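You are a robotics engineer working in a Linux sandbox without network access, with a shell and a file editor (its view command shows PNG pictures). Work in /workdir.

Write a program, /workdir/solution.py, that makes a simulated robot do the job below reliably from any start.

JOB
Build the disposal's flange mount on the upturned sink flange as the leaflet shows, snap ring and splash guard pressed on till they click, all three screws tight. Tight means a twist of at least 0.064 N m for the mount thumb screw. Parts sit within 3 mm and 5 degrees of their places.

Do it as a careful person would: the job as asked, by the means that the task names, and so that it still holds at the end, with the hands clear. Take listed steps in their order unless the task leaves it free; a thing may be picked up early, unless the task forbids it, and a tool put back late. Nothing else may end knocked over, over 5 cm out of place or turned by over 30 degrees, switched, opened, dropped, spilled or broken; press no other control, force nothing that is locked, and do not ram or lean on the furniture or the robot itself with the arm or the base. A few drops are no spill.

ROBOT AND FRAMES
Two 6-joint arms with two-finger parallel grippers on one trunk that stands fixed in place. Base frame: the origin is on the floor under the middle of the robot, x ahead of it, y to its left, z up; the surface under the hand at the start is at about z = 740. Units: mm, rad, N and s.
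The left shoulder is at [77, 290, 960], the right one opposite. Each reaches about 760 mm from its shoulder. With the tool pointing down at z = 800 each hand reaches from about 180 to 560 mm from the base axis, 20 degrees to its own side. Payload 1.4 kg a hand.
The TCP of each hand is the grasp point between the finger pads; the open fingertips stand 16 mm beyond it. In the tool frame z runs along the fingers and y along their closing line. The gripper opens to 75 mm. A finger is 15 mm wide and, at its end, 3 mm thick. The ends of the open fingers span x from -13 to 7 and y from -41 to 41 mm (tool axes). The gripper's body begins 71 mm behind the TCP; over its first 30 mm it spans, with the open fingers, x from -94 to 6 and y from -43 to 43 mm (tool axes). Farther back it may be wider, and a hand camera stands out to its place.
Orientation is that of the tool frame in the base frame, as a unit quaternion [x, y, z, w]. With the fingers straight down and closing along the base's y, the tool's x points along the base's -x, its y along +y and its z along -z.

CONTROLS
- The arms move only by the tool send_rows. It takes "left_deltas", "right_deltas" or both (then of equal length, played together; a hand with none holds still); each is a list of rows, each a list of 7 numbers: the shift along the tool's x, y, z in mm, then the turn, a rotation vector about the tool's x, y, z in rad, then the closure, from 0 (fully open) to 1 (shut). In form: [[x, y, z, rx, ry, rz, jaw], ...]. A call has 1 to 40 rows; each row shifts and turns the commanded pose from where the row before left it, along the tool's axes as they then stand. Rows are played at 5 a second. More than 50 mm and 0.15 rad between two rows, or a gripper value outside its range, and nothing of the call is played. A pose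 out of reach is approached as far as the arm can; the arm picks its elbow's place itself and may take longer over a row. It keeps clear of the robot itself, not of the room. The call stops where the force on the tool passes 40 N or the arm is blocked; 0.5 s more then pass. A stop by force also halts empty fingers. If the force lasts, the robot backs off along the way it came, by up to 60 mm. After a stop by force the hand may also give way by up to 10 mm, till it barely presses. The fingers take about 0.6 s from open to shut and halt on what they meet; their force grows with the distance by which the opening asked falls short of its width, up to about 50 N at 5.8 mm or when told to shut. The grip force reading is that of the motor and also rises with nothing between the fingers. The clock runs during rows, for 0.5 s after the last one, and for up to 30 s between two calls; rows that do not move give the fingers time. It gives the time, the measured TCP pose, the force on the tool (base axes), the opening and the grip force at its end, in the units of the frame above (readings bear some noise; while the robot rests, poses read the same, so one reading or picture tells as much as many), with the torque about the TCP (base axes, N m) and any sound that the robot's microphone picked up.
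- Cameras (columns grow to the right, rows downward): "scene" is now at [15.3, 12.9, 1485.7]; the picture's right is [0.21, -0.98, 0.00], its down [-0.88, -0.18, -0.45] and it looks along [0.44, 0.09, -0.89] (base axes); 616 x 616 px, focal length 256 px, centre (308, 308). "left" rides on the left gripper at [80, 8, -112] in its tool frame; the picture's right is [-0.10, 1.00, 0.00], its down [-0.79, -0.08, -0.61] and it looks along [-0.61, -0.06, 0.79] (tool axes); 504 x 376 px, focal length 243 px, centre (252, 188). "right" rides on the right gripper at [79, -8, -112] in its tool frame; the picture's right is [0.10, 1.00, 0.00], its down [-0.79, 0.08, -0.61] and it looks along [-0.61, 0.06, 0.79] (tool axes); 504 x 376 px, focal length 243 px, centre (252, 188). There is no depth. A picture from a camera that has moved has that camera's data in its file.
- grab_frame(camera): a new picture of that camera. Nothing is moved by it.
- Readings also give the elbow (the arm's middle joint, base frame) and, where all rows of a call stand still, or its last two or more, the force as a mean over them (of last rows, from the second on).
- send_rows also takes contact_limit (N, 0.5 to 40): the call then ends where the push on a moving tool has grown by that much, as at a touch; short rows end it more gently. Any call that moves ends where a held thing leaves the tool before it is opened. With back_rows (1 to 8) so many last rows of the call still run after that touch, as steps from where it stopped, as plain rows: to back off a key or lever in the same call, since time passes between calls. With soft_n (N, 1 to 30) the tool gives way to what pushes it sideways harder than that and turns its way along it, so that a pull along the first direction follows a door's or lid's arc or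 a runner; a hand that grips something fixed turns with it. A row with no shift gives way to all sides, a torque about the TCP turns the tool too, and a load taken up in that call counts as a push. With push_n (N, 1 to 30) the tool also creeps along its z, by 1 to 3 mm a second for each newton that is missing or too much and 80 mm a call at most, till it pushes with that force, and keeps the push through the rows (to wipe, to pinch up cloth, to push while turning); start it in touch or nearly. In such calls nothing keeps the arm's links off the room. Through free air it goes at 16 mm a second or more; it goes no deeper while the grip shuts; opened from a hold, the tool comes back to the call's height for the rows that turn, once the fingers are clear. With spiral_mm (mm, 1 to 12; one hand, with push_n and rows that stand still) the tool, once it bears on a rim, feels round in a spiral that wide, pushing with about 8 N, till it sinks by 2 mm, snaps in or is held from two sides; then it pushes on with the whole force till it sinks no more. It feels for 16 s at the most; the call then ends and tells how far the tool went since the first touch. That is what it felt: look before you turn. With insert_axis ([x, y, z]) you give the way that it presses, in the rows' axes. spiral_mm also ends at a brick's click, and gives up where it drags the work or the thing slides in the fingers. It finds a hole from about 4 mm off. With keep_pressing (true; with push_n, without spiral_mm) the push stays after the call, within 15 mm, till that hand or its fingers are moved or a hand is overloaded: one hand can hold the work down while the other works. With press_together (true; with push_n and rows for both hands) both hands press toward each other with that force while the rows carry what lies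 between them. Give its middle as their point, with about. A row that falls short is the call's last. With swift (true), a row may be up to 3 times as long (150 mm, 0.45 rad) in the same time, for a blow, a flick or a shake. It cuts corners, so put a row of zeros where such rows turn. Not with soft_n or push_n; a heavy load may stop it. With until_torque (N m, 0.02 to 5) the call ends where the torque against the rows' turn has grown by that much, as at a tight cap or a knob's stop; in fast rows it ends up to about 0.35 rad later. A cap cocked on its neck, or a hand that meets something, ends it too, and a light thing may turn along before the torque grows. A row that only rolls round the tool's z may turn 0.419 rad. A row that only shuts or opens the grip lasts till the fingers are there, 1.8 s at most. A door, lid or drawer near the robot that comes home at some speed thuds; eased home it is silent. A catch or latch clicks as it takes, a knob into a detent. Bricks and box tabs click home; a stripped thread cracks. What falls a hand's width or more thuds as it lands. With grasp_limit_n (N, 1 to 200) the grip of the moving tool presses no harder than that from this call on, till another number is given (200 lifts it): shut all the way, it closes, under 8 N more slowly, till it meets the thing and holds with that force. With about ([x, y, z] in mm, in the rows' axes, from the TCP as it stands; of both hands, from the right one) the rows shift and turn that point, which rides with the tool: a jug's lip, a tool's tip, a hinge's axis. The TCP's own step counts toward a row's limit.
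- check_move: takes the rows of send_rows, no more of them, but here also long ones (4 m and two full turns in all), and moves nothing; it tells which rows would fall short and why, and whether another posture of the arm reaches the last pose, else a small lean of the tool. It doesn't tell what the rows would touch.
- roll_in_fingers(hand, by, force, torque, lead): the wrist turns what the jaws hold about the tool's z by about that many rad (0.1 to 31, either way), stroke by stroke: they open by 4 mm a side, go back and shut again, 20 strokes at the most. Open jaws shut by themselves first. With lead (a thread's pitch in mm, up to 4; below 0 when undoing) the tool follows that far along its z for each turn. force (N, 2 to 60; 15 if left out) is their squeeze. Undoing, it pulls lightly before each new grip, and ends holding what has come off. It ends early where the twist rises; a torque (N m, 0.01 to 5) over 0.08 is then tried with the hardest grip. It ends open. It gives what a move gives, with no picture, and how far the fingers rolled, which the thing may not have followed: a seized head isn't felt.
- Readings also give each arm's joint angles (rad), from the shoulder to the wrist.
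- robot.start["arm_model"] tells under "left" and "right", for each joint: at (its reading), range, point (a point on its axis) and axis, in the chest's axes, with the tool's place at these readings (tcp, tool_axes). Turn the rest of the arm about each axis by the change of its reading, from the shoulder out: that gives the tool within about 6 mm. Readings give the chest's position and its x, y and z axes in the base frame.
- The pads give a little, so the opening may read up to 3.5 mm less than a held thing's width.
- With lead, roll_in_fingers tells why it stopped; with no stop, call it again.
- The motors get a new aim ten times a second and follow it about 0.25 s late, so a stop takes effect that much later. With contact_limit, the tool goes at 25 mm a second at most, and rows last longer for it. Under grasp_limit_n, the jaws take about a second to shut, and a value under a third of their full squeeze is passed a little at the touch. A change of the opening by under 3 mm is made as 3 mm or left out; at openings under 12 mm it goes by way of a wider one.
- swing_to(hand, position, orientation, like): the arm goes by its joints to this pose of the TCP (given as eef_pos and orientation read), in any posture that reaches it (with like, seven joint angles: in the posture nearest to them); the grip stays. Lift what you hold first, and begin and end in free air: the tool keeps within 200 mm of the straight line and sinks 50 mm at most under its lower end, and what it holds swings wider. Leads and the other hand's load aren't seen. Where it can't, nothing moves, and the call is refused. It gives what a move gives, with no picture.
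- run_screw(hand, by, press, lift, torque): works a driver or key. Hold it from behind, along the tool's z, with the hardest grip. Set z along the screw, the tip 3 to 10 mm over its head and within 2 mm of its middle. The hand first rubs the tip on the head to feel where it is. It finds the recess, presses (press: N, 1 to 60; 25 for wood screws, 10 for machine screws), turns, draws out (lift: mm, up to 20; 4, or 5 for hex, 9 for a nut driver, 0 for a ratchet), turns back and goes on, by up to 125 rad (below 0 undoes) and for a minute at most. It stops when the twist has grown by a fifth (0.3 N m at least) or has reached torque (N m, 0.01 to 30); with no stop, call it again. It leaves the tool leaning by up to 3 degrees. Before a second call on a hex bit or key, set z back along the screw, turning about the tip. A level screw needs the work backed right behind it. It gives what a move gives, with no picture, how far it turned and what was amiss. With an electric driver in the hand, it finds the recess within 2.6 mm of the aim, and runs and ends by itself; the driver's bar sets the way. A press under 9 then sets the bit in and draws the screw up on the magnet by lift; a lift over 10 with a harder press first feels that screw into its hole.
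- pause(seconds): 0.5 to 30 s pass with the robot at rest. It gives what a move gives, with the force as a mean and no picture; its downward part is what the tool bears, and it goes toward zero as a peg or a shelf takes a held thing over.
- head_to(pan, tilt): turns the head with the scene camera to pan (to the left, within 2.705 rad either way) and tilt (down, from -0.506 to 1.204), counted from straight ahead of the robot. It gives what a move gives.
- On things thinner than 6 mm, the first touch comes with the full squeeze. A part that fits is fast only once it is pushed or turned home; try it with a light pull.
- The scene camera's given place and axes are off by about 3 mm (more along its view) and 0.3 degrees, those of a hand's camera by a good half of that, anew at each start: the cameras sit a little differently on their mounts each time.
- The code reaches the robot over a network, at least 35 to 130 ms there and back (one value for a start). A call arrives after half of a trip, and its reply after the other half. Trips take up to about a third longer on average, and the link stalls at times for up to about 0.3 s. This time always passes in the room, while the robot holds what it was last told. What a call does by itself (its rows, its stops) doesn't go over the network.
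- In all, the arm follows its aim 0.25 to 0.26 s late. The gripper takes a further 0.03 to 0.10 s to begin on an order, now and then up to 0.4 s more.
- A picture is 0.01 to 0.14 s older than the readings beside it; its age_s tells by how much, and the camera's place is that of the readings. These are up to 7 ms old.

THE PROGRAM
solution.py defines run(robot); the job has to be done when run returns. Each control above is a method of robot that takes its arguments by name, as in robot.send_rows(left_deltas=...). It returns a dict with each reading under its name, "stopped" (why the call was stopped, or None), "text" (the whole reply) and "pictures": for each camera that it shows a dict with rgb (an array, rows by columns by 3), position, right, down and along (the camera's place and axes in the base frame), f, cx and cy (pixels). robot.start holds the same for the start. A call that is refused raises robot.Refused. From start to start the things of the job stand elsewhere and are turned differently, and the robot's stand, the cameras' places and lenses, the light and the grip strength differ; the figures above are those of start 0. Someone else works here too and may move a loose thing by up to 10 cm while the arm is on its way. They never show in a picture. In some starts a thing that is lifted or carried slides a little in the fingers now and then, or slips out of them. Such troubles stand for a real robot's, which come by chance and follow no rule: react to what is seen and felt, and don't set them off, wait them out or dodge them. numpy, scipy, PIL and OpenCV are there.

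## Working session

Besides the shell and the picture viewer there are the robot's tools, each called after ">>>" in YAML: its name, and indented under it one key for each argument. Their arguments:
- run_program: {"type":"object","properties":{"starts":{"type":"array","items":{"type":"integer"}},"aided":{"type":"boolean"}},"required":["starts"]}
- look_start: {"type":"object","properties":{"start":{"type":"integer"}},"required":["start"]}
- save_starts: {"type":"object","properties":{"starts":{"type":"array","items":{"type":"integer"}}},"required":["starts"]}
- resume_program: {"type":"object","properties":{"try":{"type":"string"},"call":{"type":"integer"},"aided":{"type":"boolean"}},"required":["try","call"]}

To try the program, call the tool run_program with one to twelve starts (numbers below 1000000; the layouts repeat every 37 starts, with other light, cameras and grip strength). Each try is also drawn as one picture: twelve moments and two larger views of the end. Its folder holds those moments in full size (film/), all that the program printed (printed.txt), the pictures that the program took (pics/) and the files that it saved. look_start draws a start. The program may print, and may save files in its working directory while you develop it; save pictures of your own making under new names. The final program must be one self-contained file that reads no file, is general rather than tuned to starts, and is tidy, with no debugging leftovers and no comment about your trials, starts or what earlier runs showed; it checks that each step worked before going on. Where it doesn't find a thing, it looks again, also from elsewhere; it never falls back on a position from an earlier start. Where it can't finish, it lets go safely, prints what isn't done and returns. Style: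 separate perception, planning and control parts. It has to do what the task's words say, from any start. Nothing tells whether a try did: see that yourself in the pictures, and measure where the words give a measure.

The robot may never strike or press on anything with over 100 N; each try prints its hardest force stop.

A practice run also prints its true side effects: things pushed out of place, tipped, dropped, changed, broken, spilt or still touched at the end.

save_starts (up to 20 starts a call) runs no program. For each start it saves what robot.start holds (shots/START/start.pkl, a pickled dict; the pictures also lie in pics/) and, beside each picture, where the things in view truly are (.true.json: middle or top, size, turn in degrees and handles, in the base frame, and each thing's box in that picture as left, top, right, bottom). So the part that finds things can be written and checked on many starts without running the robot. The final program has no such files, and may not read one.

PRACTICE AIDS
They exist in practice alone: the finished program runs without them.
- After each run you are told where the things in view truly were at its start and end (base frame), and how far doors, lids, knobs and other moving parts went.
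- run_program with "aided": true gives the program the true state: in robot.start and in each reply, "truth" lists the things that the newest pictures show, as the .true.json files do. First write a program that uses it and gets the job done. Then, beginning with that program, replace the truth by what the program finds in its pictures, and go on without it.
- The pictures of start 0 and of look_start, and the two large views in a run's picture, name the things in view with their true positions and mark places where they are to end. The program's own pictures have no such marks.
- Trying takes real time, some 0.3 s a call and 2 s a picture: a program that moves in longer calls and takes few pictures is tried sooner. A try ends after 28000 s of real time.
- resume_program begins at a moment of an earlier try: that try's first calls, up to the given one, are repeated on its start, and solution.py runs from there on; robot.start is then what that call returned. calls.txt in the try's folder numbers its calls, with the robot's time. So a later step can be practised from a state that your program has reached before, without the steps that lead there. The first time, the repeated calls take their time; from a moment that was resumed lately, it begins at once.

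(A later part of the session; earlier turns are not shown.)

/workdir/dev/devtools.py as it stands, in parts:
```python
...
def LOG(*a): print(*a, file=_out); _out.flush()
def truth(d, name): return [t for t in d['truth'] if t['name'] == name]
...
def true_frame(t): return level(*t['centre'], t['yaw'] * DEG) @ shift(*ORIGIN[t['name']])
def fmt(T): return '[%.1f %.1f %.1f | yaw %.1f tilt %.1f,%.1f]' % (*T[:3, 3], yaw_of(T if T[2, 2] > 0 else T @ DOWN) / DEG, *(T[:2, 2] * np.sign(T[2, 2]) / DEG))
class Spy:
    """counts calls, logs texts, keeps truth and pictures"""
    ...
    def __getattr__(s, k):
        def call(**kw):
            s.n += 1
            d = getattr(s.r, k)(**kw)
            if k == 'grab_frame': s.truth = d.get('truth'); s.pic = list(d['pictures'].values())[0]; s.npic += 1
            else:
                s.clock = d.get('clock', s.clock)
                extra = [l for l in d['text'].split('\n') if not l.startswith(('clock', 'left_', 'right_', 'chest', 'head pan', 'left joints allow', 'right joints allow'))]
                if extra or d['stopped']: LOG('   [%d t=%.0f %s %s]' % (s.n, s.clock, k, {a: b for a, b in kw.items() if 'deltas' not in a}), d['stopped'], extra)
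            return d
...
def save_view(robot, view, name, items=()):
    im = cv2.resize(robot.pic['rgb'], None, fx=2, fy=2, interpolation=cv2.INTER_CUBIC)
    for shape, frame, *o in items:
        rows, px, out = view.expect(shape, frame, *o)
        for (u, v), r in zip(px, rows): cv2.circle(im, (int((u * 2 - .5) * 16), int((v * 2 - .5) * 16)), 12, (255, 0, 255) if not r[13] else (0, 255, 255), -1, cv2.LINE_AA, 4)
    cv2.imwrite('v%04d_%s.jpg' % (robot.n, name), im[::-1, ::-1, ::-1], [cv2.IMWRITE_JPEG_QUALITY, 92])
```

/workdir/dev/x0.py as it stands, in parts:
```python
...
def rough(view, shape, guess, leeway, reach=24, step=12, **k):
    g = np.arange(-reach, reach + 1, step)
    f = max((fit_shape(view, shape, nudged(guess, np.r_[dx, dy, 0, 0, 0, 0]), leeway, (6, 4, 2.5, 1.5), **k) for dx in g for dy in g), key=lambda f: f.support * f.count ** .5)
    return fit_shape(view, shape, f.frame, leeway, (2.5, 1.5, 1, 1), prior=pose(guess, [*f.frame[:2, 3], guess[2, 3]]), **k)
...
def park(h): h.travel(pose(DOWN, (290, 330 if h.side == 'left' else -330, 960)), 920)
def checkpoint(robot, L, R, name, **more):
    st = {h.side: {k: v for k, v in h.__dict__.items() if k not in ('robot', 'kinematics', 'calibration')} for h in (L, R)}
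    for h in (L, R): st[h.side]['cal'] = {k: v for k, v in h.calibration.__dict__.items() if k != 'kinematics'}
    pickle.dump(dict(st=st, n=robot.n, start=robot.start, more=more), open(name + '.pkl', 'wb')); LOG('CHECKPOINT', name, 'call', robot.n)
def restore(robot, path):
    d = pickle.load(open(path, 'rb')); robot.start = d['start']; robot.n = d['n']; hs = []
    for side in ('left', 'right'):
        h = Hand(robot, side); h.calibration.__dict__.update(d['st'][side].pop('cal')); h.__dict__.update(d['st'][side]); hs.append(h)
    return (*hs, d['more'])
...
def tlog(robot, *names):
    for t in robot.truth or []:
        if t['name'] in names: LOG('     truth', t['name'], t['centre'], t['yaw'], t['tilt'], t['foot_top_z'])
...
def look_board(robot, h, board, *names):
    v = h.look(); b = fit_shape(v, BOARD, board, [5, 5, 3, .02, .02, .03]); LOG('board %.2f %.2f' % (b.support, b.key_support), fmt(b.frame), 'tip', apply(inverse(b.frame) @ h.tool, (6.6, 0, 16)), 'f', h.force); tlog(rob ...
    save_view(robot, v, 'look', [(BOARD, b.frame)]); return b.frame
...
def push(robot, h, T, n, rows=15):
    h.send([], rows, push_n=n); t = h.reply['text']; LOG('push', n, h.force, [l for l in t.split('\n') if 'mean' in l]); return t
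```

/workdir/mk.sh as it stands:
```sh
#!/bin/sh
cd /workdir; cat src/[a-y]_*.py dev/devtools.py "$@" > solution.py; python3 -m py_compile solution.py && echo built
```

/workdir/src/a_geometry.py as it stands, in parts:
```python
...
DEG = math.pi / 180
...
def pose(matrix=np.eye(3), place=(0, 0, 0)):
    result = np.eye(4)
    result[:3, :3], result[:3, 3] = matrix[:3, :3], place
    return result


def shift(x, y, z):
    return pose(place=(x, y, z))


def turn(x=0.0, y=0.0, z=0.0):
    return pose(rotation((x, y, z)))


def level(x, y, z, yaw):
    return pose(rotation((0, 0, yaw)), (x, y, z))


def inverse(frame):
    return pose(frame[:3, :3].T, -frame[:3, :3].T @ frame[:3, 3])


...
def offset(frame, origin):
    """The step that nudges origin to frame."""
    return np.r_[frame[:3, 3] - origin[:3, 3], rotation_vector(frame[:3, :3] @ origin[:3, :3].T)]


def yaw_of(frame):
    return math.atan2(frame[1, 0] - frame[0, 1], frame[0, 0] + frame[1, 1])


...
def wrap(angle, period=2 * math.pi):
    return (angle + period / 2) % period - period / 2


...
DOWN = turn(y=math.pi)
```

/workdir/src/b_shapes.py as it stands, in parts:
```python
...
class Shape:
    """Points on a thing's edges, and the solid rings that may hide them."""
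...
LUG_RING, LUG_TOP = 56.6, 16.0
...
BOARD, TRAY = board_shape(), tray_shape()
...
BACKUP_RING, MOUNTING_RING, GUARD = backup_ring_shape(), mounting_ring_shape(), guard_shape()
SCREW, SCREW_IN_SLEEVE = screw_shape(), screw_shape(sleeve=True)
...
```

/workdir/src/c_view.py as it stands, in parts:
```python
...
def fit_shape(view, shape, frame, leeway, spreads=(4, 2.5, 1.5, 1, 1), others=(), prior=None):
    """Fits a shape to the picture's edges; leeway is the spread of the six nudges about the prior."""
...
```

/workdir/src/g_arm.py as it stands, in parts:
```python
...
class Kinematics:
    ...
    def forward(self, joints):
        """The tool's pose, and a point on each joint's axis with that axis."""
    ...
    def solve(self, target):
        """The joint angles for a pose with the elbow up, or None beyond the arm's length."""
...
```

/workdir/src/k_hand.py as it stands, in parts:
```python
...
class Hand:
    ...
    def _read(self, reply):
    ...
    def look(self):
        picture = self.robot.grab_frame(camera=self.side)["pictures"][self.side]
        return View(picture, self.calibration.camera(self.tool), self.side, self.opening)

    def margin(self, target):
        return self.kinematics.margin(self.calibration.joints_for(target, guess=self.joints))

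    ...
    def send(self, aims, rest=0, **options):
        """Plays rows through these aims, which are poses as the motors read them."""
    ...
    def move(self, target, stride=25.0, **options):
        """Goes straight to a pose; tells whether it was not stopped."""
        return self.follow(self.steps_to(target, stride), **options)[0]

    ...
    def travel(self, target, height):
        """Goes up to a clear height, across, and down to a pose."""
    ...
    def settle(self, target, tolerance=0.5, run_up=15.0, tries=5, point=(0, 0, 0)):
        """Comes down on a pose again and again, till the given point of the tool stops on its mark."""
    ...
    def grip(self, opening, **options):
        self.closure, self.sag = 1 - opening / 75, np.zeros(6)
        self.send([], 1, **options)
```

```bash
cd /workdir; cat > dev/x7.py <<'E'
def run(robot):
    robot = Spy(robot); L, R, m = restore(robot, '/workdir/runs/019_start7/touch.pkl'); board = m['board']
    def shot(n):
        look_board(robot, L, board, 'snap ring', 'mounting ring', 'backup ring'); cv2.imwrite(n + '.png', robot.pic['rgb'][::-1, ::-1, ::-1])
    shot('a')
    for n in (15, 30):
        t = push(robot, L, None, n); shot('p%d' % n)
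    for k in range(12):
        d = robot.send_rows(left_deltas=[[0, 0, 2, 0, 0, 0, 0]] * 2 + [[0] * 7] * 3); L._read(d); LOG(d['left_contact_force'], d['stopped']); shot('z')
        if d['stopped'] or L.force[2] > 37: break
E
./mk.sh dev/x0.py dev/x7.py
```

```text
built
```

>>> resume_program:
  try: "019_start7"
  call: 310
  aided: true

```text
start 7: the program ran to its end; ended at 434 s after 19 calls; force stops 0; side effects: mount snap is still touched; picture: runs/022_start7/film.png
truly, at the start (base frame, mm): upturned sink flange middle [368.0, 29.0, 777.0], turned -78.0 degrees; fiber gasket middle [227.0, 335.0, 760.0], turned 81.0 degrees; backup ring middle [439.0, 296.0, 750.0], turned -92.0 degrees; mounting ring middle [462.0, -207.0, 752.0], turned -89.0 degrees; snap ring middle [329.0, -178.0, 756.0], turned 177.0 degrees; mount thumb screw middle [252.0, -327.0, 773.0], turned -89.0 degrees; mount thumb screw middle [302.0, -326.0, 773.0], turned -89.0 degrees; mount thumb screw middle [352.0, -324.0, 773.0], turned -89.0 degrees; splash guard middle [416.0, -321.0, 754.0], turned -89.0 degrees; backup ring tray middle [364.0, 298.0, 746.0], turned -92.0 degrees; mounting ring tray middle [375.0, -249.0, 751.0], turned -89.0 degrees
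truly, at the end (base frame, mm): upturned sink flange middle [368.0, 29.0, 777.0], turned -78.0 degrees; backup ring middle [368.0, 28.0, 783.0], turned -126.0 degrees; mounting ring middle [374.0, 30.0, 788.0], turned -79.0 degrees; snap ring middle [368.0, 28.0, 804.0], turned -86.0 degrees; mount thumb screw middle [252.0, -327.0, 773.0], turned -89.0 degrees; mount thumb screw middle [302.0, -326.0, 773.0], turned -89.0 degrees; mount thumb screw middle [352.0, -324.0, 773.0], turned -89.0 degrees; splash guard middle [416.0, -321.0, 754.0], turned -89.0 degrees; mounting ring tray middle [375.0, -249.0, 751.0], turned -89.0 degrees; backup ring tray middle [364.0, 298.0, 746.0], turned -92.0 degrees; flange mount leaflet middle [753.0, -206.0, 873.0], turned -101.0 degrees; blue work t-shirt middle [777.0, 149.0, 780.0], its own corners (two of the hem, then the upper outer ends) [[660.0, 159.0, 742.0], [788.0, 167.0, 742.0], [676.0, 45.0, 742.0], [704.0, 219.0, 741.0]], the middle of its top edge [911.0, 125.0, 745.0], 13% lying open
```

```bash
cd /workdir; r=$(ls -t runs | head -1); grep -v '^right\|^chest\|^head' runs/$r/out.txt | cut -c1-330 | tail -42; python3 - <<E
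import cv2,numpy as np
ims=[cv2.resize(cv2.imread('runs/$r/%s.png'%n)[130:370,100:400],None,fx=3,fy=3,interpolation=cv2.INTER_CUBIC) for n in ('a','z')]
cv2.imwrite('m.png',np.hstack(ims))
E
```

```text
   [314 t=423 send_rows {'push_n': 30}] None ['heard: snap']
push 30 [-0.7 -0.5 27.9] ['left_mean force: [0.76, -0.41, 24.17]', 'right_mean force: [0.3, -0.07, 0.01]']
board 0.84 0.80 [371.7 28.1 734.8 | yaw -77.0 tilt -0.1,0.1] tip [21.41 -0.25 58.82] f [-0.7 -0.5 27.9]
     truth backup ring [368.0, 28.0, 783.0] -126.0 0 [777.0, 790.0]
     truth mounting ring [374.0, 30.0, 788.0] -79.0 0 [780.0, 796.0]
     truth snap ring [368.0, 28.0, 804.0] -86.0 1 [796.0, 812.0]
[1.2, 1.2, 29.4] None
board 0.84 0.79 [371.3 28.2 734.6 | yaw -77.0 tilt 0.0,0.0] tip [21.41 -0.26 58.8 ] f [ 1.2  1.2 29.4]
     truth backup ring [368.0, 28.0, 783.0] -126.0 0 [777.0, 790.0]
     truth mounting ring [374.0, 30.0, 788.0] -79.0 0 [780.0, 796.0]
     truth snap ring [368.0, 28.0, 804.0] -86.0 1 [796.0, 812.0]
[-0.1, 0.8, 30.4] None
board 0.84 0.80 [371.4 28.3 733.9 | yaw -76.9 tilt 0.0,-0.0] tip [21.43 -0.25 58.78] f [-0.1  0.8 30.4]
     truth backup ring [368.0, 28.0, 783.0] -126.0 0 [777.0, 790.0]
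     truth mounting ring [374.0, 30.0, 788.0] -79.0 0 [780.0, 796.0]
     truth snap ring [368.0, 28.0, 804.0] -86.0 1 [796.0, 812.0]
[-0.1, 0.2, 31.6] None
board 0.84 0.80 [369.9 29.0 732.0 | yaw -76.9 tilt 0.2,-0.2] tip [21.43 -0.25 58.77] f [-0.1  0.2 31.6]
     truth backup ring [368.0, 28.0, 783.0] -126.0 0 [777.0, 790.0]
     truth mounting ring [374.0, 30.0, 788.0] -79.0 0 [780.0, 796.0]
     truth snap ring [368.0, 28.0, 804.0] -86.0 1 [796.0, 812.0]
[-0.8, 1.8, 32.3] None
board 0.42 0.35 [371.2 31.9 734.8 | yaw -77.5 tilt -0.5,-1.6] tip [22.24 -1.28 54.42] f [-0.8  1.8 32.3]
     truth backup ring [368.0, 28.0, 783.0] -126.0 0 [777.0, 790.0]
     truth mounting ring [374.0, 30.0, 788.0] -79.0 0 [780.0, 796.0]
     truth snap ring [368.0, 28.0, 804.0] -86.0 1 [796.0, 812.0]
[0.0, 1.7, 33.0] None
board 0.39 0.42 [372.5 28.8 735.9 | yaw -75.7 tilt -1.6,0.9] tip [21.14 -2.1  51.76] f [ 0.   1.7 33. ]
     truth backup ring [368.0, 28.0, 783.0] -126.0 0 [777.0, 790.0]
     truth mounting ring [374.0, 30.0, 788.0] -79.0 0 [780.0, 796.0]
     truth snap ring [368.0, 28.0, 804.0] -86.0 1 [796.0, 812.0]
[-0.6, 3.5, 35.0] None
board 0.39 0.42 [372.3 28.6 735.7 | yaw -75.7 tilt -1.6,0.9] tip [21.16 -2.12 51.74] f [-0.6  3.5 35. ]
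     truth backup ring [368.0, 28.0, 783.0] -126.0 0 [777.0, 790.0]
     truth mounting ring [374.0, 30.0, 788.0] -79.0 0 [780.0, 796.0]
     truth snap ring [368.0, 28.0, 804.0] -86.0 1 [796.0, 812.0]
   [328 t=434 send_rows {}] stopped in row 5 (left hand): the arm was blocked (hand on something outside); the commanded pose is now the measured one ['stops so far: 1', 'stopped in row 5 (left hand): the arm was blocked (hand on something outside); the commanded pose is now the measured one']
[0.0, 0.0, 0.9] stopped in row 5 (left hand): the arm was blocked (hand on something outside); the commanded pose is now the measured one
board 0.85 0.83 [371.0 28.5 738.2 | yaw -76.9 tilt -0.1,0.1] tip [20.18 -0.59 59.75] f [0.  0.  0.9]
     truth backup ring [368.0, 28.0, 783.0] -126.0 0 [777.0, 790.0]
     truth mounting ring [374.0, 30.0, 788.0] -79.0 0 [780.0, 796.0]
     truth snap ring [368.0, 28.0, 804.0] -86.0 0 [796.0, 811.0]
```

View /workdir/m.png

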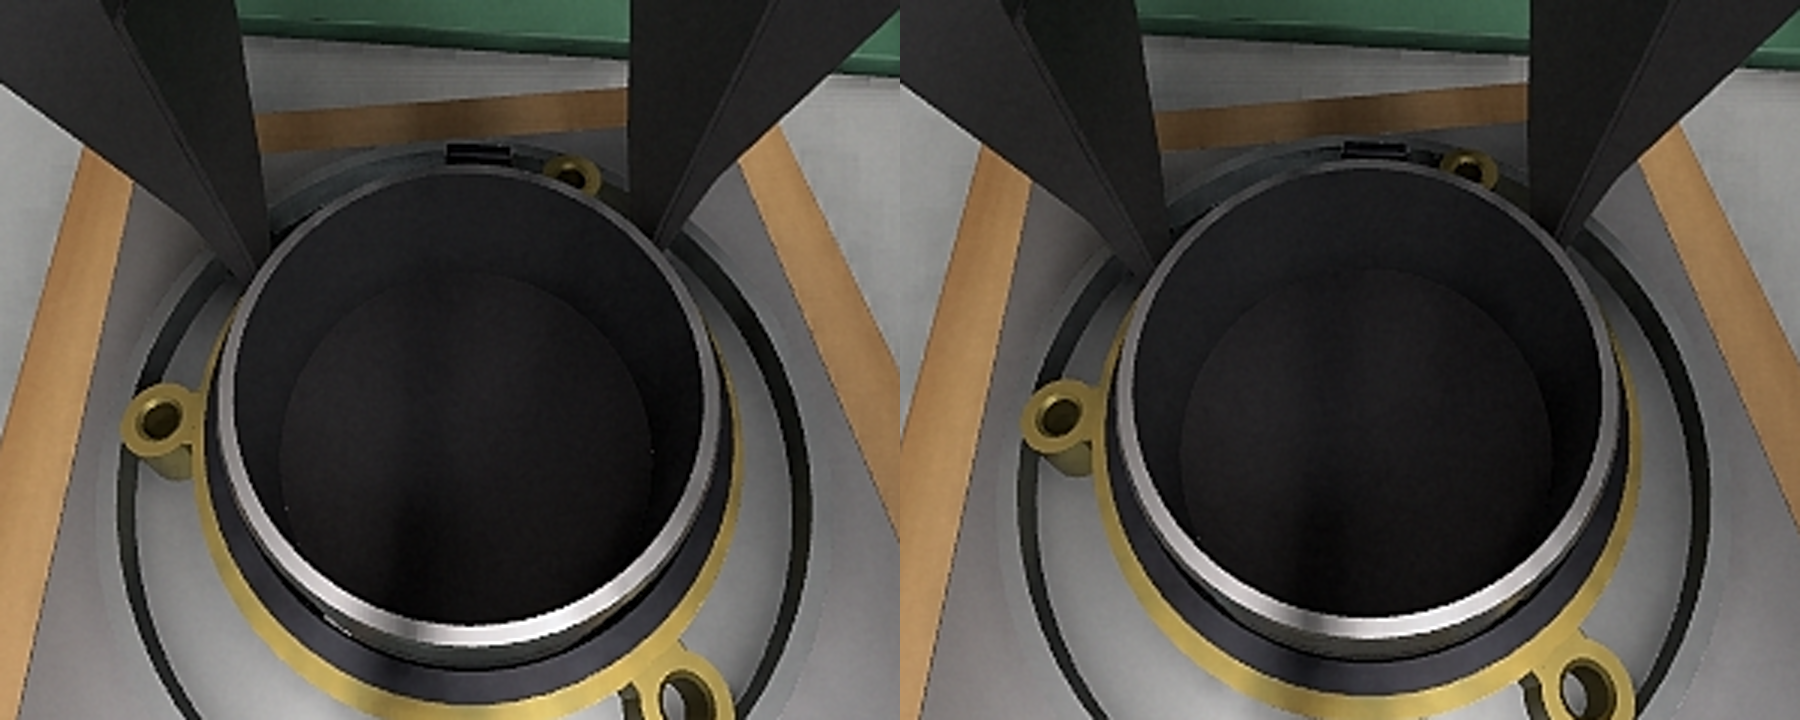

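```bash
cd /workdir; cat > dev/x7.py <<'E'
def run(robot):
    robot = Spy(robot); L, R, m = restore(robot, '/workdir/runs/019_start7/touch.pkl'); board = m['board']; h = L
    T = lambda z: board @ shift(18.5 + 6.6, 0, z + 16) @ DOWN
    h.move(T(66), 3); h.move(T(58), 3); look_board(robot, h, board, 'snap ring')
    A = h.aim; rec = []
    for k in range(1, 40):
        ok = h.send([shift(0, 0, -4 * k) @ A], 3)
        qa = h.kinematics.solve(shift(0, 0, -4 * k) @ A); _, p, a = h.kinematics.forward(h.joints)
        F = np.array(h.reply['left_mean force']); tau = (np.cross(h.reading[:3, 3] - p, F) * a).sum(1) + a @ h.reply['left_wrist_torque']
        LOG(k * 4, F, 'dq', (h.joints - qa) * 1000, 'tau', tau, 'K', tau / (h.joints - qa))
        if not ok or F[2] > 39: break
    look_board(robot, h, board, 'snap ring')
E
./mk.sh dev/x0.py dev/x7.py
```

```text
built
```

>>> resume_program:
  try: "019_start7"
  call: 310
  aided: true

```text
start 7: the program ran to its end; ended at 454 s after 30 calls; force stops 0; side effects: none; picture: runs/023_start7/film.png
truly, at the start (base frame, mm): upturned sink flange middle [368.0, 29.0, 777.0], turned -78.0 degrees; fiber gasket middle [227.0, 335.0, 760.0], turned 81.0 degrees; backup ring middle [439.0, 296.0, 750.0], turned -92.0 degrees; mounting ring middle [462.0, -207.0, 752.0], turned -89.0 degrees; snap ring middle [329.0, -178.0, 756.0], turned 177.0 degrees; mount thumb screw middle [252.0, -327.0, 773.0], turned -89.0 degrees; mount thumb screw middle [302.0, -326.0, 773.0], turned -89.0 degrees; mount thumb screw middle [352.0, -324.0, 773.0], turned -89.0 degrees; splash guard middle [416.0, -321.0, 754.0], turned -89.0 degrees; backup ring tray middle [364.0, 298.0, 746.0], turned -92.0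 degrees; mounting ring tray middle [375.0, -249.0, 751.0], turned -89.0 degrees
truly, at the end (base frame, mm): upturned sink flange middle [368.0, 29.0, 777.0], turned -78.0 degrees; backup ring middle [368.0, 29.0, 783.0], turned -126.0 degrees; mounting ring middle [374.0, 30.0, 788.0], turned -79.0 degrees; snap ring middle [368.0, 28.0, 804.0], turned -86.0 degrees; mount thumb screw middle [252.0, -327.0, 773.0], turned -89.0 degrees; mount thumb screw middle [302.0, -326.0, 773.0], turned -89.0 degrees; mount thumb screw middle [352.0, -324.0, 773.0], turned -89.0 degrees; splash guard middle [416.0, -321.0, 754.0], turned -89.0 degrees; mounting ring tray middle [375.0, -249.0, 751.0], turned -89.0 degrees; backup ring tray middle [364.0, 298.0, 746.0], turned -92.0 degrees; flange mount leaflet middle [753.0, -206.0, 873.0], turned -101.0 degrees; blue work t-shirt middle [777.0, 149.0, 780.0], its own corners (two of the hem, then the upper outer ends) [[660.0, 159.0, 742.0], [788.0, 167.0, 742.0], [676.0, 45.0, 742.0], [704.0, 219.0, 741.0]], the middle of its top edge [911.0, 125.0, 745.0], 13% lying open
```

```bash
cd /workdir; r=$(ls -t runs | head -1); cat runs/$r/out.txt | cut -c1-250 | tail -42
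```

```text
board 0.85 0.83 [371.7 28.0 738.5 | yaw -77.0 tilt -0.2,0.1] tip [19.11  0.05 60.28] f [ 1.8 -2.8  2.5]
     truth snap ring [368.0, 28.0, 805.0] -87.0 0 [798.0, 813.0]
4 [ 0.94 -1.87  3.43] dq [ 13.19   1.81 -22.81  29.87   9.77  -6.85] tau [  306.9  -1695.02 -1323.44  -355.13   -42.63   -19.57] K [  23260.09 -935601.99   58022.98  -11887.81   -4362.58    2859.08]
8 [ 1.14 -2.23  5.  ] dq [ 13.34  -2.98 -29.7   41.55   9.77  -6.7 ] tau [  360.23 -2398.25 -1770.04  -393.27   -32.03   -23.13] K [ 26997.88 804320.31  59599.56  -9464.52  -3277.31   3453.57]
12 [ 0.23 -1.3   6.37] dq [ 13.5   -8.34 -34.74  51.95   9.77  -6.54] tau [  338.96 -2776.45 -1650.76   -29.29    -8.19     9.24] K [ 25115.17 332821.81  47514.83   -563.85   -837.75  -1411.59]
16 [ 0.7  -1.7   7.65] dq [ 13.58 -16.04 -36.6   59.52  10.01  -6.43] tau [  324.69 -3391.11 -2107.96  -134.09    25.03    -6.37] K [ 23913.37 211408.45  57598.74  -2252.97   2501.13    990.94]
20 [ 1.1  -1.66  9.49] dq [ 13.09 -23.14 -39.35  67.16   8.26  -6.87] tau [  193.22 -4186.38 -2570.11  -132.84   108.2    -21.78] K [ 14756.21 180941.86  65314.54  -1977.96  13103.81   3169.11]
24 [ 0.82 -1.78 10.92] dq [ 13.71 -33.04 -35.38  69.1    8.73  -6.19] tau [  313.65 -4759.78 -2841.13   -66.14    86.97    -8.27] K [ 22870.9  144071.65  80299.79   -957.14   9957.56   1335.94]
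28 [ 0.7  -1.87 12.48] dq [ 13.86 -38.59 -40.55  79.81   8.74  -6.04] tau [  377.4  -5400.44 -3158.58    -7.32    90.05    -0.68] K [ 27224.25 139940.76  77897.76    -91.69  10308.75    111.92]
32 [ 0.69 -2.08 13.8 ] dq [ 14.5  -46.34 -42.18  87.42  10.97  -5.39] tau [  446.39 -5965.67 -3482.07    -1.88    93.05     1.25] K [ 30781.1  128745.39  82549.68    -21.56   8486.35   -231.47]
36 [ 0.58 -1.24 14.24] dq [ 13.83 -57.56 -37.21  89.45   9.44  -4.42] tau [  215.89 -6047.03 -3371.95   163.09   181.03    -1.75] K [ 15605.85 105047.15  90625.85   1823.14  19181.31    396.58]
40 [-0.72 -0.72 15.01] dq [ 13.76 -65.79 -37.74  96.22   9.68  -4.47] tau [  439.75 -6179.65 -3136.4    490.25   100.39    49.24] K [ 31952.75  93928.57  83114.9    5094.87  10375.92 -11027.26]
44 [-0.36 -1.03 15.97] dq [ 13.91 -72.13 -41.9  106.72   9.68  -4.32] tau [  429.81 -6644.66 -3484.92   407.6    124.64    37.36] K [30894.92 92116.66 83179.76  3819.28 12878.91 -8656.92]
48 [-0.35 -0.52 17.42] dq [ 13.91 -78.95 -45.2  116.83   9.68  -4.32] tau [  267.08 -7189.28 -3673.74   542.11   211.32    33.37] K [19197.94 91066.98 81284.71  4640.03 21835.05 -7731.03]
52 [-0.73  0.09 18.98] dq [ 14.06 -85.47 -48.61 126.77   9.68  -4.17] tau [  189.05 -7730.24 -3777.22   763.17   264.78    45.41] K [ 13444.82  90442.54  77706.31   6020.23  27350.4  -10897.72]
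56 [-0.41 -0.45 20.21] dq [ 14.07 -96.   -45.57 130.28  10.16  -4.1 ] tau [  263.17 -8329.96 -4240.66   636.86   263.97    35.25] K [18705.9  86774.61 93051.01  4888.31 25982.08 -8596.92]
60 [-1.65  0.54 20.56] dq [  13.91 -102.97  -48.58  140.26   10.16   -4.25] tau [  321.87 -8245.25 -3816.92  1028.37   237.3     79.86] K [ 23131.8   80076.83  78575.71   7331.82  23365.07 -18768.99]
   [329 t=440 send_rows {}] None ['heard: snap']
64 [-0.52  1.42 22.26] dq [  13.53 -109.85  -50.83  151.12    7.96   -1.83] tau [ -289.79 -8958.19 -4208.48  1056.11   495.17    26.87] K [-21425.4   81547.76  82795.36   6988.75  62231.75 -14646.01]
68 [-0.73  0.99 23.6 ] dq [  13.53 -117.42  -52.71  160.57    7.96   -1.83] tau [  -92.63 -9533.29 -4538.17  1060.29   443.53    40.93] K [ -6848.6   81186.95  86090.45   6603.19  55742.5  -22308.33]
72 [-0.65  1.29 25.18] dq [  13.53 -125.14  -54.32  169.89    7.96   -1.83] tau [  -210.38 -10159.82  -4816.03   1150.11    515.92     35.97] K [-15554.21  81186.37  88662.64   6769.55  64840.09 -19605.95]
76 [-1.48  1.37 26.15] dq [  13.52 -131.86  -56.1   178.39    7.96   -1.84] tau [    11.63 -10467.98  -4814.44   1335.12    443.05     71.68] K [   860.3   79387.9   85825.22   7484.31  55681.74 -38969.91]
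80 [-1.91  1.69 28.02] dq [  13.67 -139.55  -57.71  187.7     7.96   -1.69] tau [    39.58 -11161.12  -5035.98   1523.67    461.65     88.74] K [  2895.34  79976.94  87256.89   8117.66  57997.42 -52509.29]
84 [-1.89  2.01 29.14] dq [  12.87 -145.85  -61.83  199.88    5.72   -2.5 ] tau [   -66.63 -11590.24  -5191.83   1624.      511.36     89.44] K [ -5175.85  79469.19  83967.41   8124.88  89420.85 -35828.55]
88 [-2.4   2.07 30.78] dq [  13.81 -151.07  -63.82  209.28    7.48   -1.61] tau [    66.9  -12198.33  -5383.99   1790.69    493.09    111.89] K [  4844.12  80748.16  84366.97   8556.41  65924.17 -69376.02]
92 [-2.24  1.82 31.1 ] dq [  12.81 -156.8   -62.43  217.4     5.     -2.67] tau [    97.06 -12344.91  -5500.19   1758.44    477.43    113.19] K [  7579.65  78730.95  88100.77   8088.68  95503.55 -42430.68]
96 [-2.72  2.08 32.52] dq [  13.52 -160.94  -64.01  227.31    6.51   -2.04] tau [   158.49 -12827.9   -5583.64   1965.55    481.57    134.31] K [ 11723.65  79705.46  87225.88   8647.06  73950.66 -65934.52]
100 [-3.58  3.26 33.67] dq [  13.97 -169.31  -64.28  235.93    6.52   -1.58] tau [    46.58 -13080.52  -5357.62   2355.18    534.94    161.69] K [   3333.86   77257.28   83349.02    9982.62   82098.95 -102048.84]
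   [339 t=454 send_rows {}] stopped in row 4 (left hand): the arm was blocked (hand on something outside); the commanded pose is now the measured one ['stops so far: 1', 'stopped in row 4 (left hand): the arm was blocked (hand on something outside); 
104 [-4.85  2.78 35.34] dq [  15.6  -189.99  -82.82  277.96   12.22  -10.01] tau [   570.32 -13731.23  -5631.72   2559.05    399.7     218.87] K [ 36549.24  72273.7   67996.55   9206.45  32714.06 -21863.18]
board 0.86 0.85 [370.7 27.7 737.7 | yaw -77.2 tilt -0.2,-0.0] tip [18.35  0.32 60.31] f [-0.6  0.2  1.6]
     truth snap ring [368.0, 28.0, 804.0] -86.0 0 [796.0, 811.0]
```

```bash
cd /workdir; cat >> dev/x0.py <<'E'
def restore2(robot, path, n, moved):
    now = robot.start; L, R, m = restore(robot, path); robot.n = n
    for h in (L, R):
        h._read(now)
        if h.side in moved: h.aim = h.reading
    return L, R, m
def lean(yaw, pitch, x=1.0, tips=0.0):
    return turn(z=yaw) @ shift(0, 0, tips) @ DOWN @ turn(y=pitch) @ shift(-x, 0, -16)
def screwfit(robot, h, rel, board, tag='scr'):
    v = h.look(); head = h.tool @ rel @ shift(0, 0, 46)
    S = Shape(); S.rows = SCREW.rows - np.r_[0, 0, 46, np.zeros(11)]; S.posts = [(c, r, b - 46, t - 46, *o) for c, r, b, t, *o in SCREW.posts]; S.solids = [(c, i, o, b - 46, t - 46) for c, i, o, b, t in SCREW.solids]
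    f = fit_shape(v, S, head, [1.5, 1.5, .5, .04, .04, .001], (3, 2, 1.5, 1, 1)); fr = f.frame @ shift(0, 0, -46); rel2 = inverse(h.tool) @ fr
    b = fit_shape(v, BOARD, board, [5, 5, 3, .02, .02, .03])
    LOG('screw sup %.2f board %.2f' % (f.support, b.support), 'rel', fmt(inverse(b.frame) @ fr), 'slid', offset(rel2, rel) * [1, 1, 1, 57, 57, 57], 'f', h.force)
    for t in truth({'truth': robot.truth}, 'mount thumb screw'):
        if t['centre'][2] > 790: LOG('     truth', t['centre'], t['yaw'], t['tilt'], t['foot_top_z'])
    save_view(robot, v, tag, [(SCREW, fr), (BOARD, b.frame)]); return rel2, b.frame
E
cat > dev/x8.py <<'E'
def run(robot):
    robot = Spy(robot); L, R, m = restore2(robot, '/workdir/runs/019_start7/touch.pkl', 340, ['left'])
    L.move(shift(0, 0, 50) @ L.tool); park(L); h = R
    board = R.calibration.places['upturned sink flange']
    part = true_frame(truth(robot.start, 'mount thumb screw')[2]); part = pose(place=part[:3, 3])
    h.grip(32); g = lean(-20 * DEG, 0, 1, 42.5)
    h.travel(shift(0, 0, 60) @ part @ g, 880)
    lee = [15, 15, 1, .003, .003, .001]
    for dz in (25, None):
        v = h.look(); f = rough(v, SCREW_IN_SLEEVE, part, lee, 12 if dz else 0, 4); part = f.frame; LOG('screw', f.support, f.key_support, fmt(part)); save_view(robot, v, 'pre', [(SCREW_IN_SLEEVE, part)])
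        if dz: h.move(shift(0, 0, dz) @ part @ g)
    h.settle(part @ g, .8, run_up=18)
    v = h.look(); f = fit_shape(v, SCREW_IN_SLEEVE, part, lee); save_view(robot, v, 'pre', [(SCREW_IN_SLEEVE, f.frame)]); rel = inverse(h.tool) @ f.frame; LOG(offset(rel, inverse(g)))
    h.grip(0); LOG(h.opening)
    h.move(shift(0, 0, 30) @ h.tool, 4); h.move(shift(0, 0, 50) @ h.tool)
    rel, _ = screwfit(robot, h, rel, board)
    # hole 210 deg
    hole = lambda z, a=210: turn(z=a * DEG) @ shift(LUG_RING, 0, z)
    yaws = [y for y in np.arange(0, 360, 10) * DEG if abs(wrap(y)) > 100 * DEG or 1]
    y = max(yaws, key=lambda y: min(h.margin(board @ hole(z, 330) @ turn(z=y) @ inverse(rel)) for z in (55, 90)))
    at = lambda z: board @ hole(z, 330) @ turn(z=y) @ inverse(rel); LOG('yaw', y / DEG, h.margin(at(90)))
    h.travel(at(85), 890)
    v = h.look(); board = rough(v, BOARD, board, [20, 20, 3, .02, .02, .1], 0).frame
    mr = fit_shape(v, MOUNTING_RING, board @ shift(0, 0, 40), [1, 1, .3, .002, .002, .05], others=[(BOARD, board)]); LOG('ring', mr.support, mr.key_support, fmt(inverse(board) @ mr.frame)); save_view(robot, v, 'ring', [(MOUNTING_RING, mr.frame, [(BOARD, board)])])
    ring = inverse(board) @ mr.frame; ring = level(*ring[:2, 3], 0, yaw_of(ring))
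    at = lambda z: board @ ring @ hole(z, 330) @ turn(z=y) @ inverse(rel); LOG('hole', (ring @ hole(56, 330))[:3, 3])
    for k in range(2):
        rel, board = screwfit(robot, h, rel, board); h.settle(at(59), .5, point=rel[:3, 3])
    rel, board = screwfit(robot, h, rel, board)
    checkpoint(robot, L, R, 'hover', board=board, rel=rel, ring=ring, y=y)
    for z in (56, 53, 50, 47, 44, 41):
        h.move(at(z), 3, rest=2); rel, board = screwfit(robot, h, rel, board)
        if h.force[2] > 4: break
    checkpoint(robot, L, R, 'in', board=board, rel=rel, ring=ring, y=y)
    h.move(at(z + 6)); h.grip(30); screwfit(robot, h, rel, board); h.move(shift(0, 0, 30) @ h.tool); screwfit(robot, h, inverse(h.tool) @ board @ ring @ hole(52, 330), board)
E
./mk.sh dev/x0.py dev/x8.py; tail -3 runs/023_start7/calls.txt | cut -c1-150
```

```text
built
338 452.0 s send_rows
339 453.8 s send_rows
340 453.8 s grab_frame
```

>>> resume_program:
  try: "023_start7"
  call: 340
  aided: true

```text
start 7: the program ran to its end; ended at 518 s after 60 calls; force stops 0; side effects: none; picture: runs/024_start7/film.png
truly, at the start (base frame, mm): upturned sink flange middle [368.0, 29.0, 777.0], turned -78.0 degrees; fiber gasket middle [227.0, 335.0, 760.0], turned 81.0 degrees; backup ring middle [439.0, 296.0, 750.0], turned -92.0 degrees; mounting ring middle [462.0, -207.0, 752.0], turned -89.0 degrees; snap ring middle [329.0, -178.0, 756.0], turned 177.0 degrees; mount thumb screw middle [252.0, -327.0, 773.0], turned -89.0 degrees; mount thumb screw middle [302.0, -326.0, 773.0], turned -89.0 degrees; mount thumb screw middle [352.0, -324.0, 773.0], turned -89.0 degrees; splash guard middle [416.0, -321.0, 754.0], turned -89.0 degrees; backup ring tray middle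 [364.0, 298.0, 746.0], turned -92.0 degrees; mounting ring tray middle [375.0, -249.0, 751.0], turned -89.0 degrees
truly, at the end (base frame, mm): upturned sink flange middle [368.0, 29.0, 777.0], turned -78.0 degrees; backup ring middle [368.0, 29.0, 783.0], turned -127.0 degrees; mounting ring middle [374.0, 30.0, 788.0], turned -78.0 degrees; snap ring middle [368.0, 28.0, 804.0], turned -86.0 degrees; mount thumb screw middle [252.0, -327.0, 773.0], turned -89.0 degrees; mount thumb screw middle [302.0, -326.0, 773.0], turned -89.0 degrees; mount thumb screw middle [350.0, -26.0, 813.0], turned -121.0 degrees; splash guard middle [454.0, -236.0, 754.0], turned -89.0 degrees; backup ring tray middle [364.0, 298.0, 746.0], turned -92.0 degrees; mounting ring tray middle [375.0, -249.0, 751.0], turned -89.0 degrees; flange mount leaflet middle [753.0, -206.0, 873.0], turned -101.0 degrees
```

```bash
cd /workdir; r=$(ls -t runs | head -1); cat runs/$r/out.txt | cut -c1-220 | tail -62; ls runs/$r/*.jpg | wc -l
```

```text
18.1
   [362 t=483 send_rows {}] None ['stops so far: 1']
   [363 t=484 send_rows {}] None ['stops so far: 1']
screw sup 0.78 board 0.00 rel [342.0 -98.8 79.1 | yaw 77.3 tilt -0.4,0.1] slid [-0.44  0.18  0.07 -0.12 -0.46  0.  ] f [-0.6  0.4 -1. ]
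     truth [352.0, -322.0, 845.0] -89.0 1 [820.0, 871.0]
yaw 80.0 0.4740998753325878
   [365 t=485 send_rows {}] None ['stops so far: 1']
   [366 t=488 send_rows {}] None ['stops so far: 1']
   [367 t=490 send_rows {}] None ['stops so far: 1']
ring 0.6468625311426163 0.5715880086606214 [-0.3 -0.1 40.0 | yaw -1.3 tilt 0.0,-0.0]
hole [ 48.06 -29.47  56.  ]
screw sup 0.71 board 0.71 rel [45.9 -28.9 86.2 | yaw 50.7 tilt -0.8,1.0] slid [-0.08 -0.85 -0.05  1.17 -0.04  0.01] f [-1.1 -0.1 -1. ]
     truth [350.0, -23.0, 852.0] -115.0 1 [827.0, 878.0]
   [370 t=491 send_rows {}] None ['stops so far: 1']
   [371 t=492 send_rows {}] None ['stops so far: 1']
   settle 0 miss [-3.49 -0.94 -1.17] f [0.4 0.3 0.1]
   [372 t=494 send_rows {}] None ['stops so far: 1']
   [373 t=495 send_rows {}] None ['stops so far: 1']
   settle 1 miss [-0.08  1.59 -0.88] f [0.6 0.1 0.2]
   [374 t=496 send_rows {}] None ['stops so far: 1']
   [375 t=498 send_rows {}] None ['stops so far: 1']
   settle 2 miss [-1.86 -0.56 -0.5 ] f [ 0.3 -0.1  0.6]
   [376 t=499 send_rows {}] None ['stops so far: 1']
   [377 t=501 send_rows {}] None ['stops so far: 1']
   settle 3 miss [-2.56 -0.49 -2.7 ] f [ 2.5  1.2 -0.6]
   [378 t=502 send_rows {}] None ['stops so far: 1']
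   [379 t=503 send_rows {}] None ['stops so far: 1']
   settle 4 miss [0.62 1.21 0.96] f [1.2 1.5 0.7]
screw sup 0.80 board 0.70 rel [46.0 -28.2 59.7 | yaw 48.8 tilt 0.6,-0.2] slid [ 0.39  0.6  -0.03 -0.64  0.4  -0.  ] f [1.2 1.5 0.7]
     truth [351.0, -23.0, 826.0] -118.0 2 [800.0, 851.0]
   [381 t=505 send_rows {}] None ['stops so far: 1']
   [382 t=506 send_rows {}] None ['stops so far: 1']
   settle 0 miss [0.12 0.4  0.32] f [-1.   0.7  0. ]
screw sup 0.73 board 0.70 rel [47.8 -29.5 59.4 | yaw 48.8 tilt 0.2,0.3] slid [ 0.29 -0.24 -0.06  0.22  0.3   0.01] f [-1.   0.7  0. ]
     truth [350.0, -25.0, 825.0] -118.0 1 [800.0, 851.0]
CHECKPOINT hover call 383
   [384 t=508 send_rows {}] None ['stops so far: 1']
screw sup 0.73 board 0.71 rel [49.0 -29.9 53.0 | yaw 48.5 tilt -0.5,-0.9] slid [-0.6   0.74 -0.02 -0.88 -0.75 -0.01] f [-0.5 -2.   0.3]
     truth [349.0, -26.0, 819.0] -118.0 1 [794.0, 844.0]
   [386 t=509 send_rows {}] None ['stops so far: 1']
screw sup 0.76 board 0.70 rel [48.2 -30.5 52.7 | yaw 49.0 tilt -0.7,0.2] slid [-0.1  -0.4  -0.01  0.36 -0.13  0.  ] f [-2.4 -1.4 -0.1]
     truth [349.0, -25.0, 819.0] -118.0 0 [793.0, 844.0]
   [388 t=511 send_rows {}] None ['stops so far: 1']
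screw sup 0.76 board 0.69 rel [49.0 -29.7 50.8 | yaw 48.8 tilt -0.6,0.2] slid [-0.4  -0.15  0.01  0.17 -0.46  0.  ] f [-0.3  0.8  0.6]
     truth [350.0, -26.0, 817.0] -118.0 1 [791.0, 842.0]
   [390 t=512 send_rows {}] None ['stops so far: 1']
screw sup 0.70 board 0.68 rel [48.9 -29.7 46.7 | yaw 48.7 tilt -0.7,0.4] slid [-0.3   0.06 -0.04  0.2  -0.42  0.  ] f [-0.1  0.3  2.5]
     truth [350.0, -26.0, 813.0] -120.0 0 [788.0, 838.0]
   [392 t=514 send_rows {}] None ['stops so far: 1']
screw sup 0.67 board 0.69 rel [49.0 -30.0 46.7 | yaw 48.7 tilt -0.7,0.5] slid [-0.2  -0.34 -0.06  0.42 -0.36  0.01] f [1.4 1.6 1.3]
     truth [350.0, -26.0, 813.0] -120.0 0 [788.0, 838.0]
   [394 t=515 send_rows {}] None ['stops so far: 1']
screw sup 0.60 board 0.69 rel [48.7 -30.4 46.8 | yaw 48.5 tilt -0.3,0.6] slid [-0.35 -0.48 -0.09  0.47 -0.46  0.01] f [0.5 0.4 1.8]
     truth [350.0, -26.0, 813.0] -121.0 0 [787.0, 838.0]
CHECKPOINT in call 395
   [396 t=516 send_rows {}] None ['stops so far: 1']
   [397 t=517 send_rows {}] None ['stops so far: 1']
screw sup 0.64 board 0.68 rel [48.8 -30.4 46.1 | yaw 48.4 tilt -0.2,1.1] slid [-0.61  0.08 -0.1   0.89 -0.22  0.04] f [ 0.6  1.  -0.4]
     truth [350.0, -26.0, 813.0] -121.0 0 [788.0, 838.0]
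   [399 t=518 send_rows {}] None ['stops so far: 1']
screw sup 0.71 board 0.70 rel [46.9 -30.9 51.0 | yaw -31.3 tilt 0.2,0.1] slid [ 1.82 -0.19  0.29 -0.05  0.3   0.  ] f [ 0.2  0.  -1.2]
     truth [350.0, -26.0, 813.0] -121.0 0 [788.0, 838.0]
16
```

```bash
cd /workdir; sed -i "s/'right joints allow'))\]/'right joints allow', 'stops so far'))]/" dev/devtools.py; cat > dev/x9.py <<'E'
def run(robot):
    robot = Spy(robot); L, R, m = restore(robot, '/workdir/runs/024_start7/in.pkl'); h = R
    board, rel, ring, y = (m[k] for k in ('board', 'rel', 'ring', 'y'))
    at = lambda z: board @ ring @ turn(z=330 * DEG) @ shift(LUG_RING, 0, z) @ turn(z=y) @ inverse(rel)
    h.move(at(46.5)); h.grip(28); screwfit(robot, h, rel, board)
    for k in range(12):
        d = robot.roll_in_fingers(hand='right', by=6.28, force=10, lead=1.0); h._read(d); LOG(h.joints, h.opening, d['right_wrist_torque']); screwfit(robot, h, rel, board); tlog(robot, 'mounting ring', 'upturned sink flange')
        if k == 0: LOG(robot.truth)
        if 'twist' in d['text']: break
E
./mk.sh dev/x0.py dev/x9.py
```

```text
built
```

>>> resume_program:
  try: "024_start7"
  call: 395
  aided: true

```text
start 7: the program ran to its end; ended at 661 s after 27 calls; force stops 0; side effects: none; picture: runs/025_start7/film.png
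truly, at the start (base frame, mm): upturned sink flange middle [368.0, 29.0, 777.0], turned -78.0 degrees; fiber gasket middle [227.0, 335.0, 760.0], turned 81.0 degrees; backup ring middle [439.0, 296.0, 750.0], turned -92.0 degrees; mounting ring middle [462.0, -207.0, 752.0], turned -89.0 degrees; snap ring middle [329.0, -178.0, 756.0], turned 177.0 degrees; mount thumb screw middle [252.0, -327.0, 773.0], turned -89.0 degrees; mount thumb screw middle [302.0, -326.0, 773.0], turned -89.0 degrees; mount thumb screw middle [352.0, -324.0, 773.0], turned -89.0 degrees; splash guard middle [416.0, -321.0, 754.0], turned -89.0 degrees; backup ring tray middle [364.0, 298.0, 746.0], turned -92.0 degrees; mounting ring tray middle [375.0, -249.0, 751.0], turned -89.0 degrees
truly, at the end (base frame, mm): upturned sink flange middle [368.0, 29.0, 777.0], turned -78.0 degrees; fiber gasket middle [362.0, 35.0, 782.0], turned 132.0 degrees; backup ring middle [368.0, 29.0, 783.0], turned -126.0 degrees; mounting ring middle [373.0, 27.0, 788.0], turned -99.0 degrees; snap ring middle [368.0, 28.0, 804.0], turned -86.0 degrees; mount thumb screw middle [331.0, -16.0, 811.0], turned -76.0 degrees; splash guard middle [454.0, -236.0, 754.0], turned -89.0 degrees; backup ring tray middle [364.0, 298.0, 746.0], turned -92.0 degrees; mounting ring tray middle [375.0, -249.0, 751.0], turned -89.0 degrees
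```

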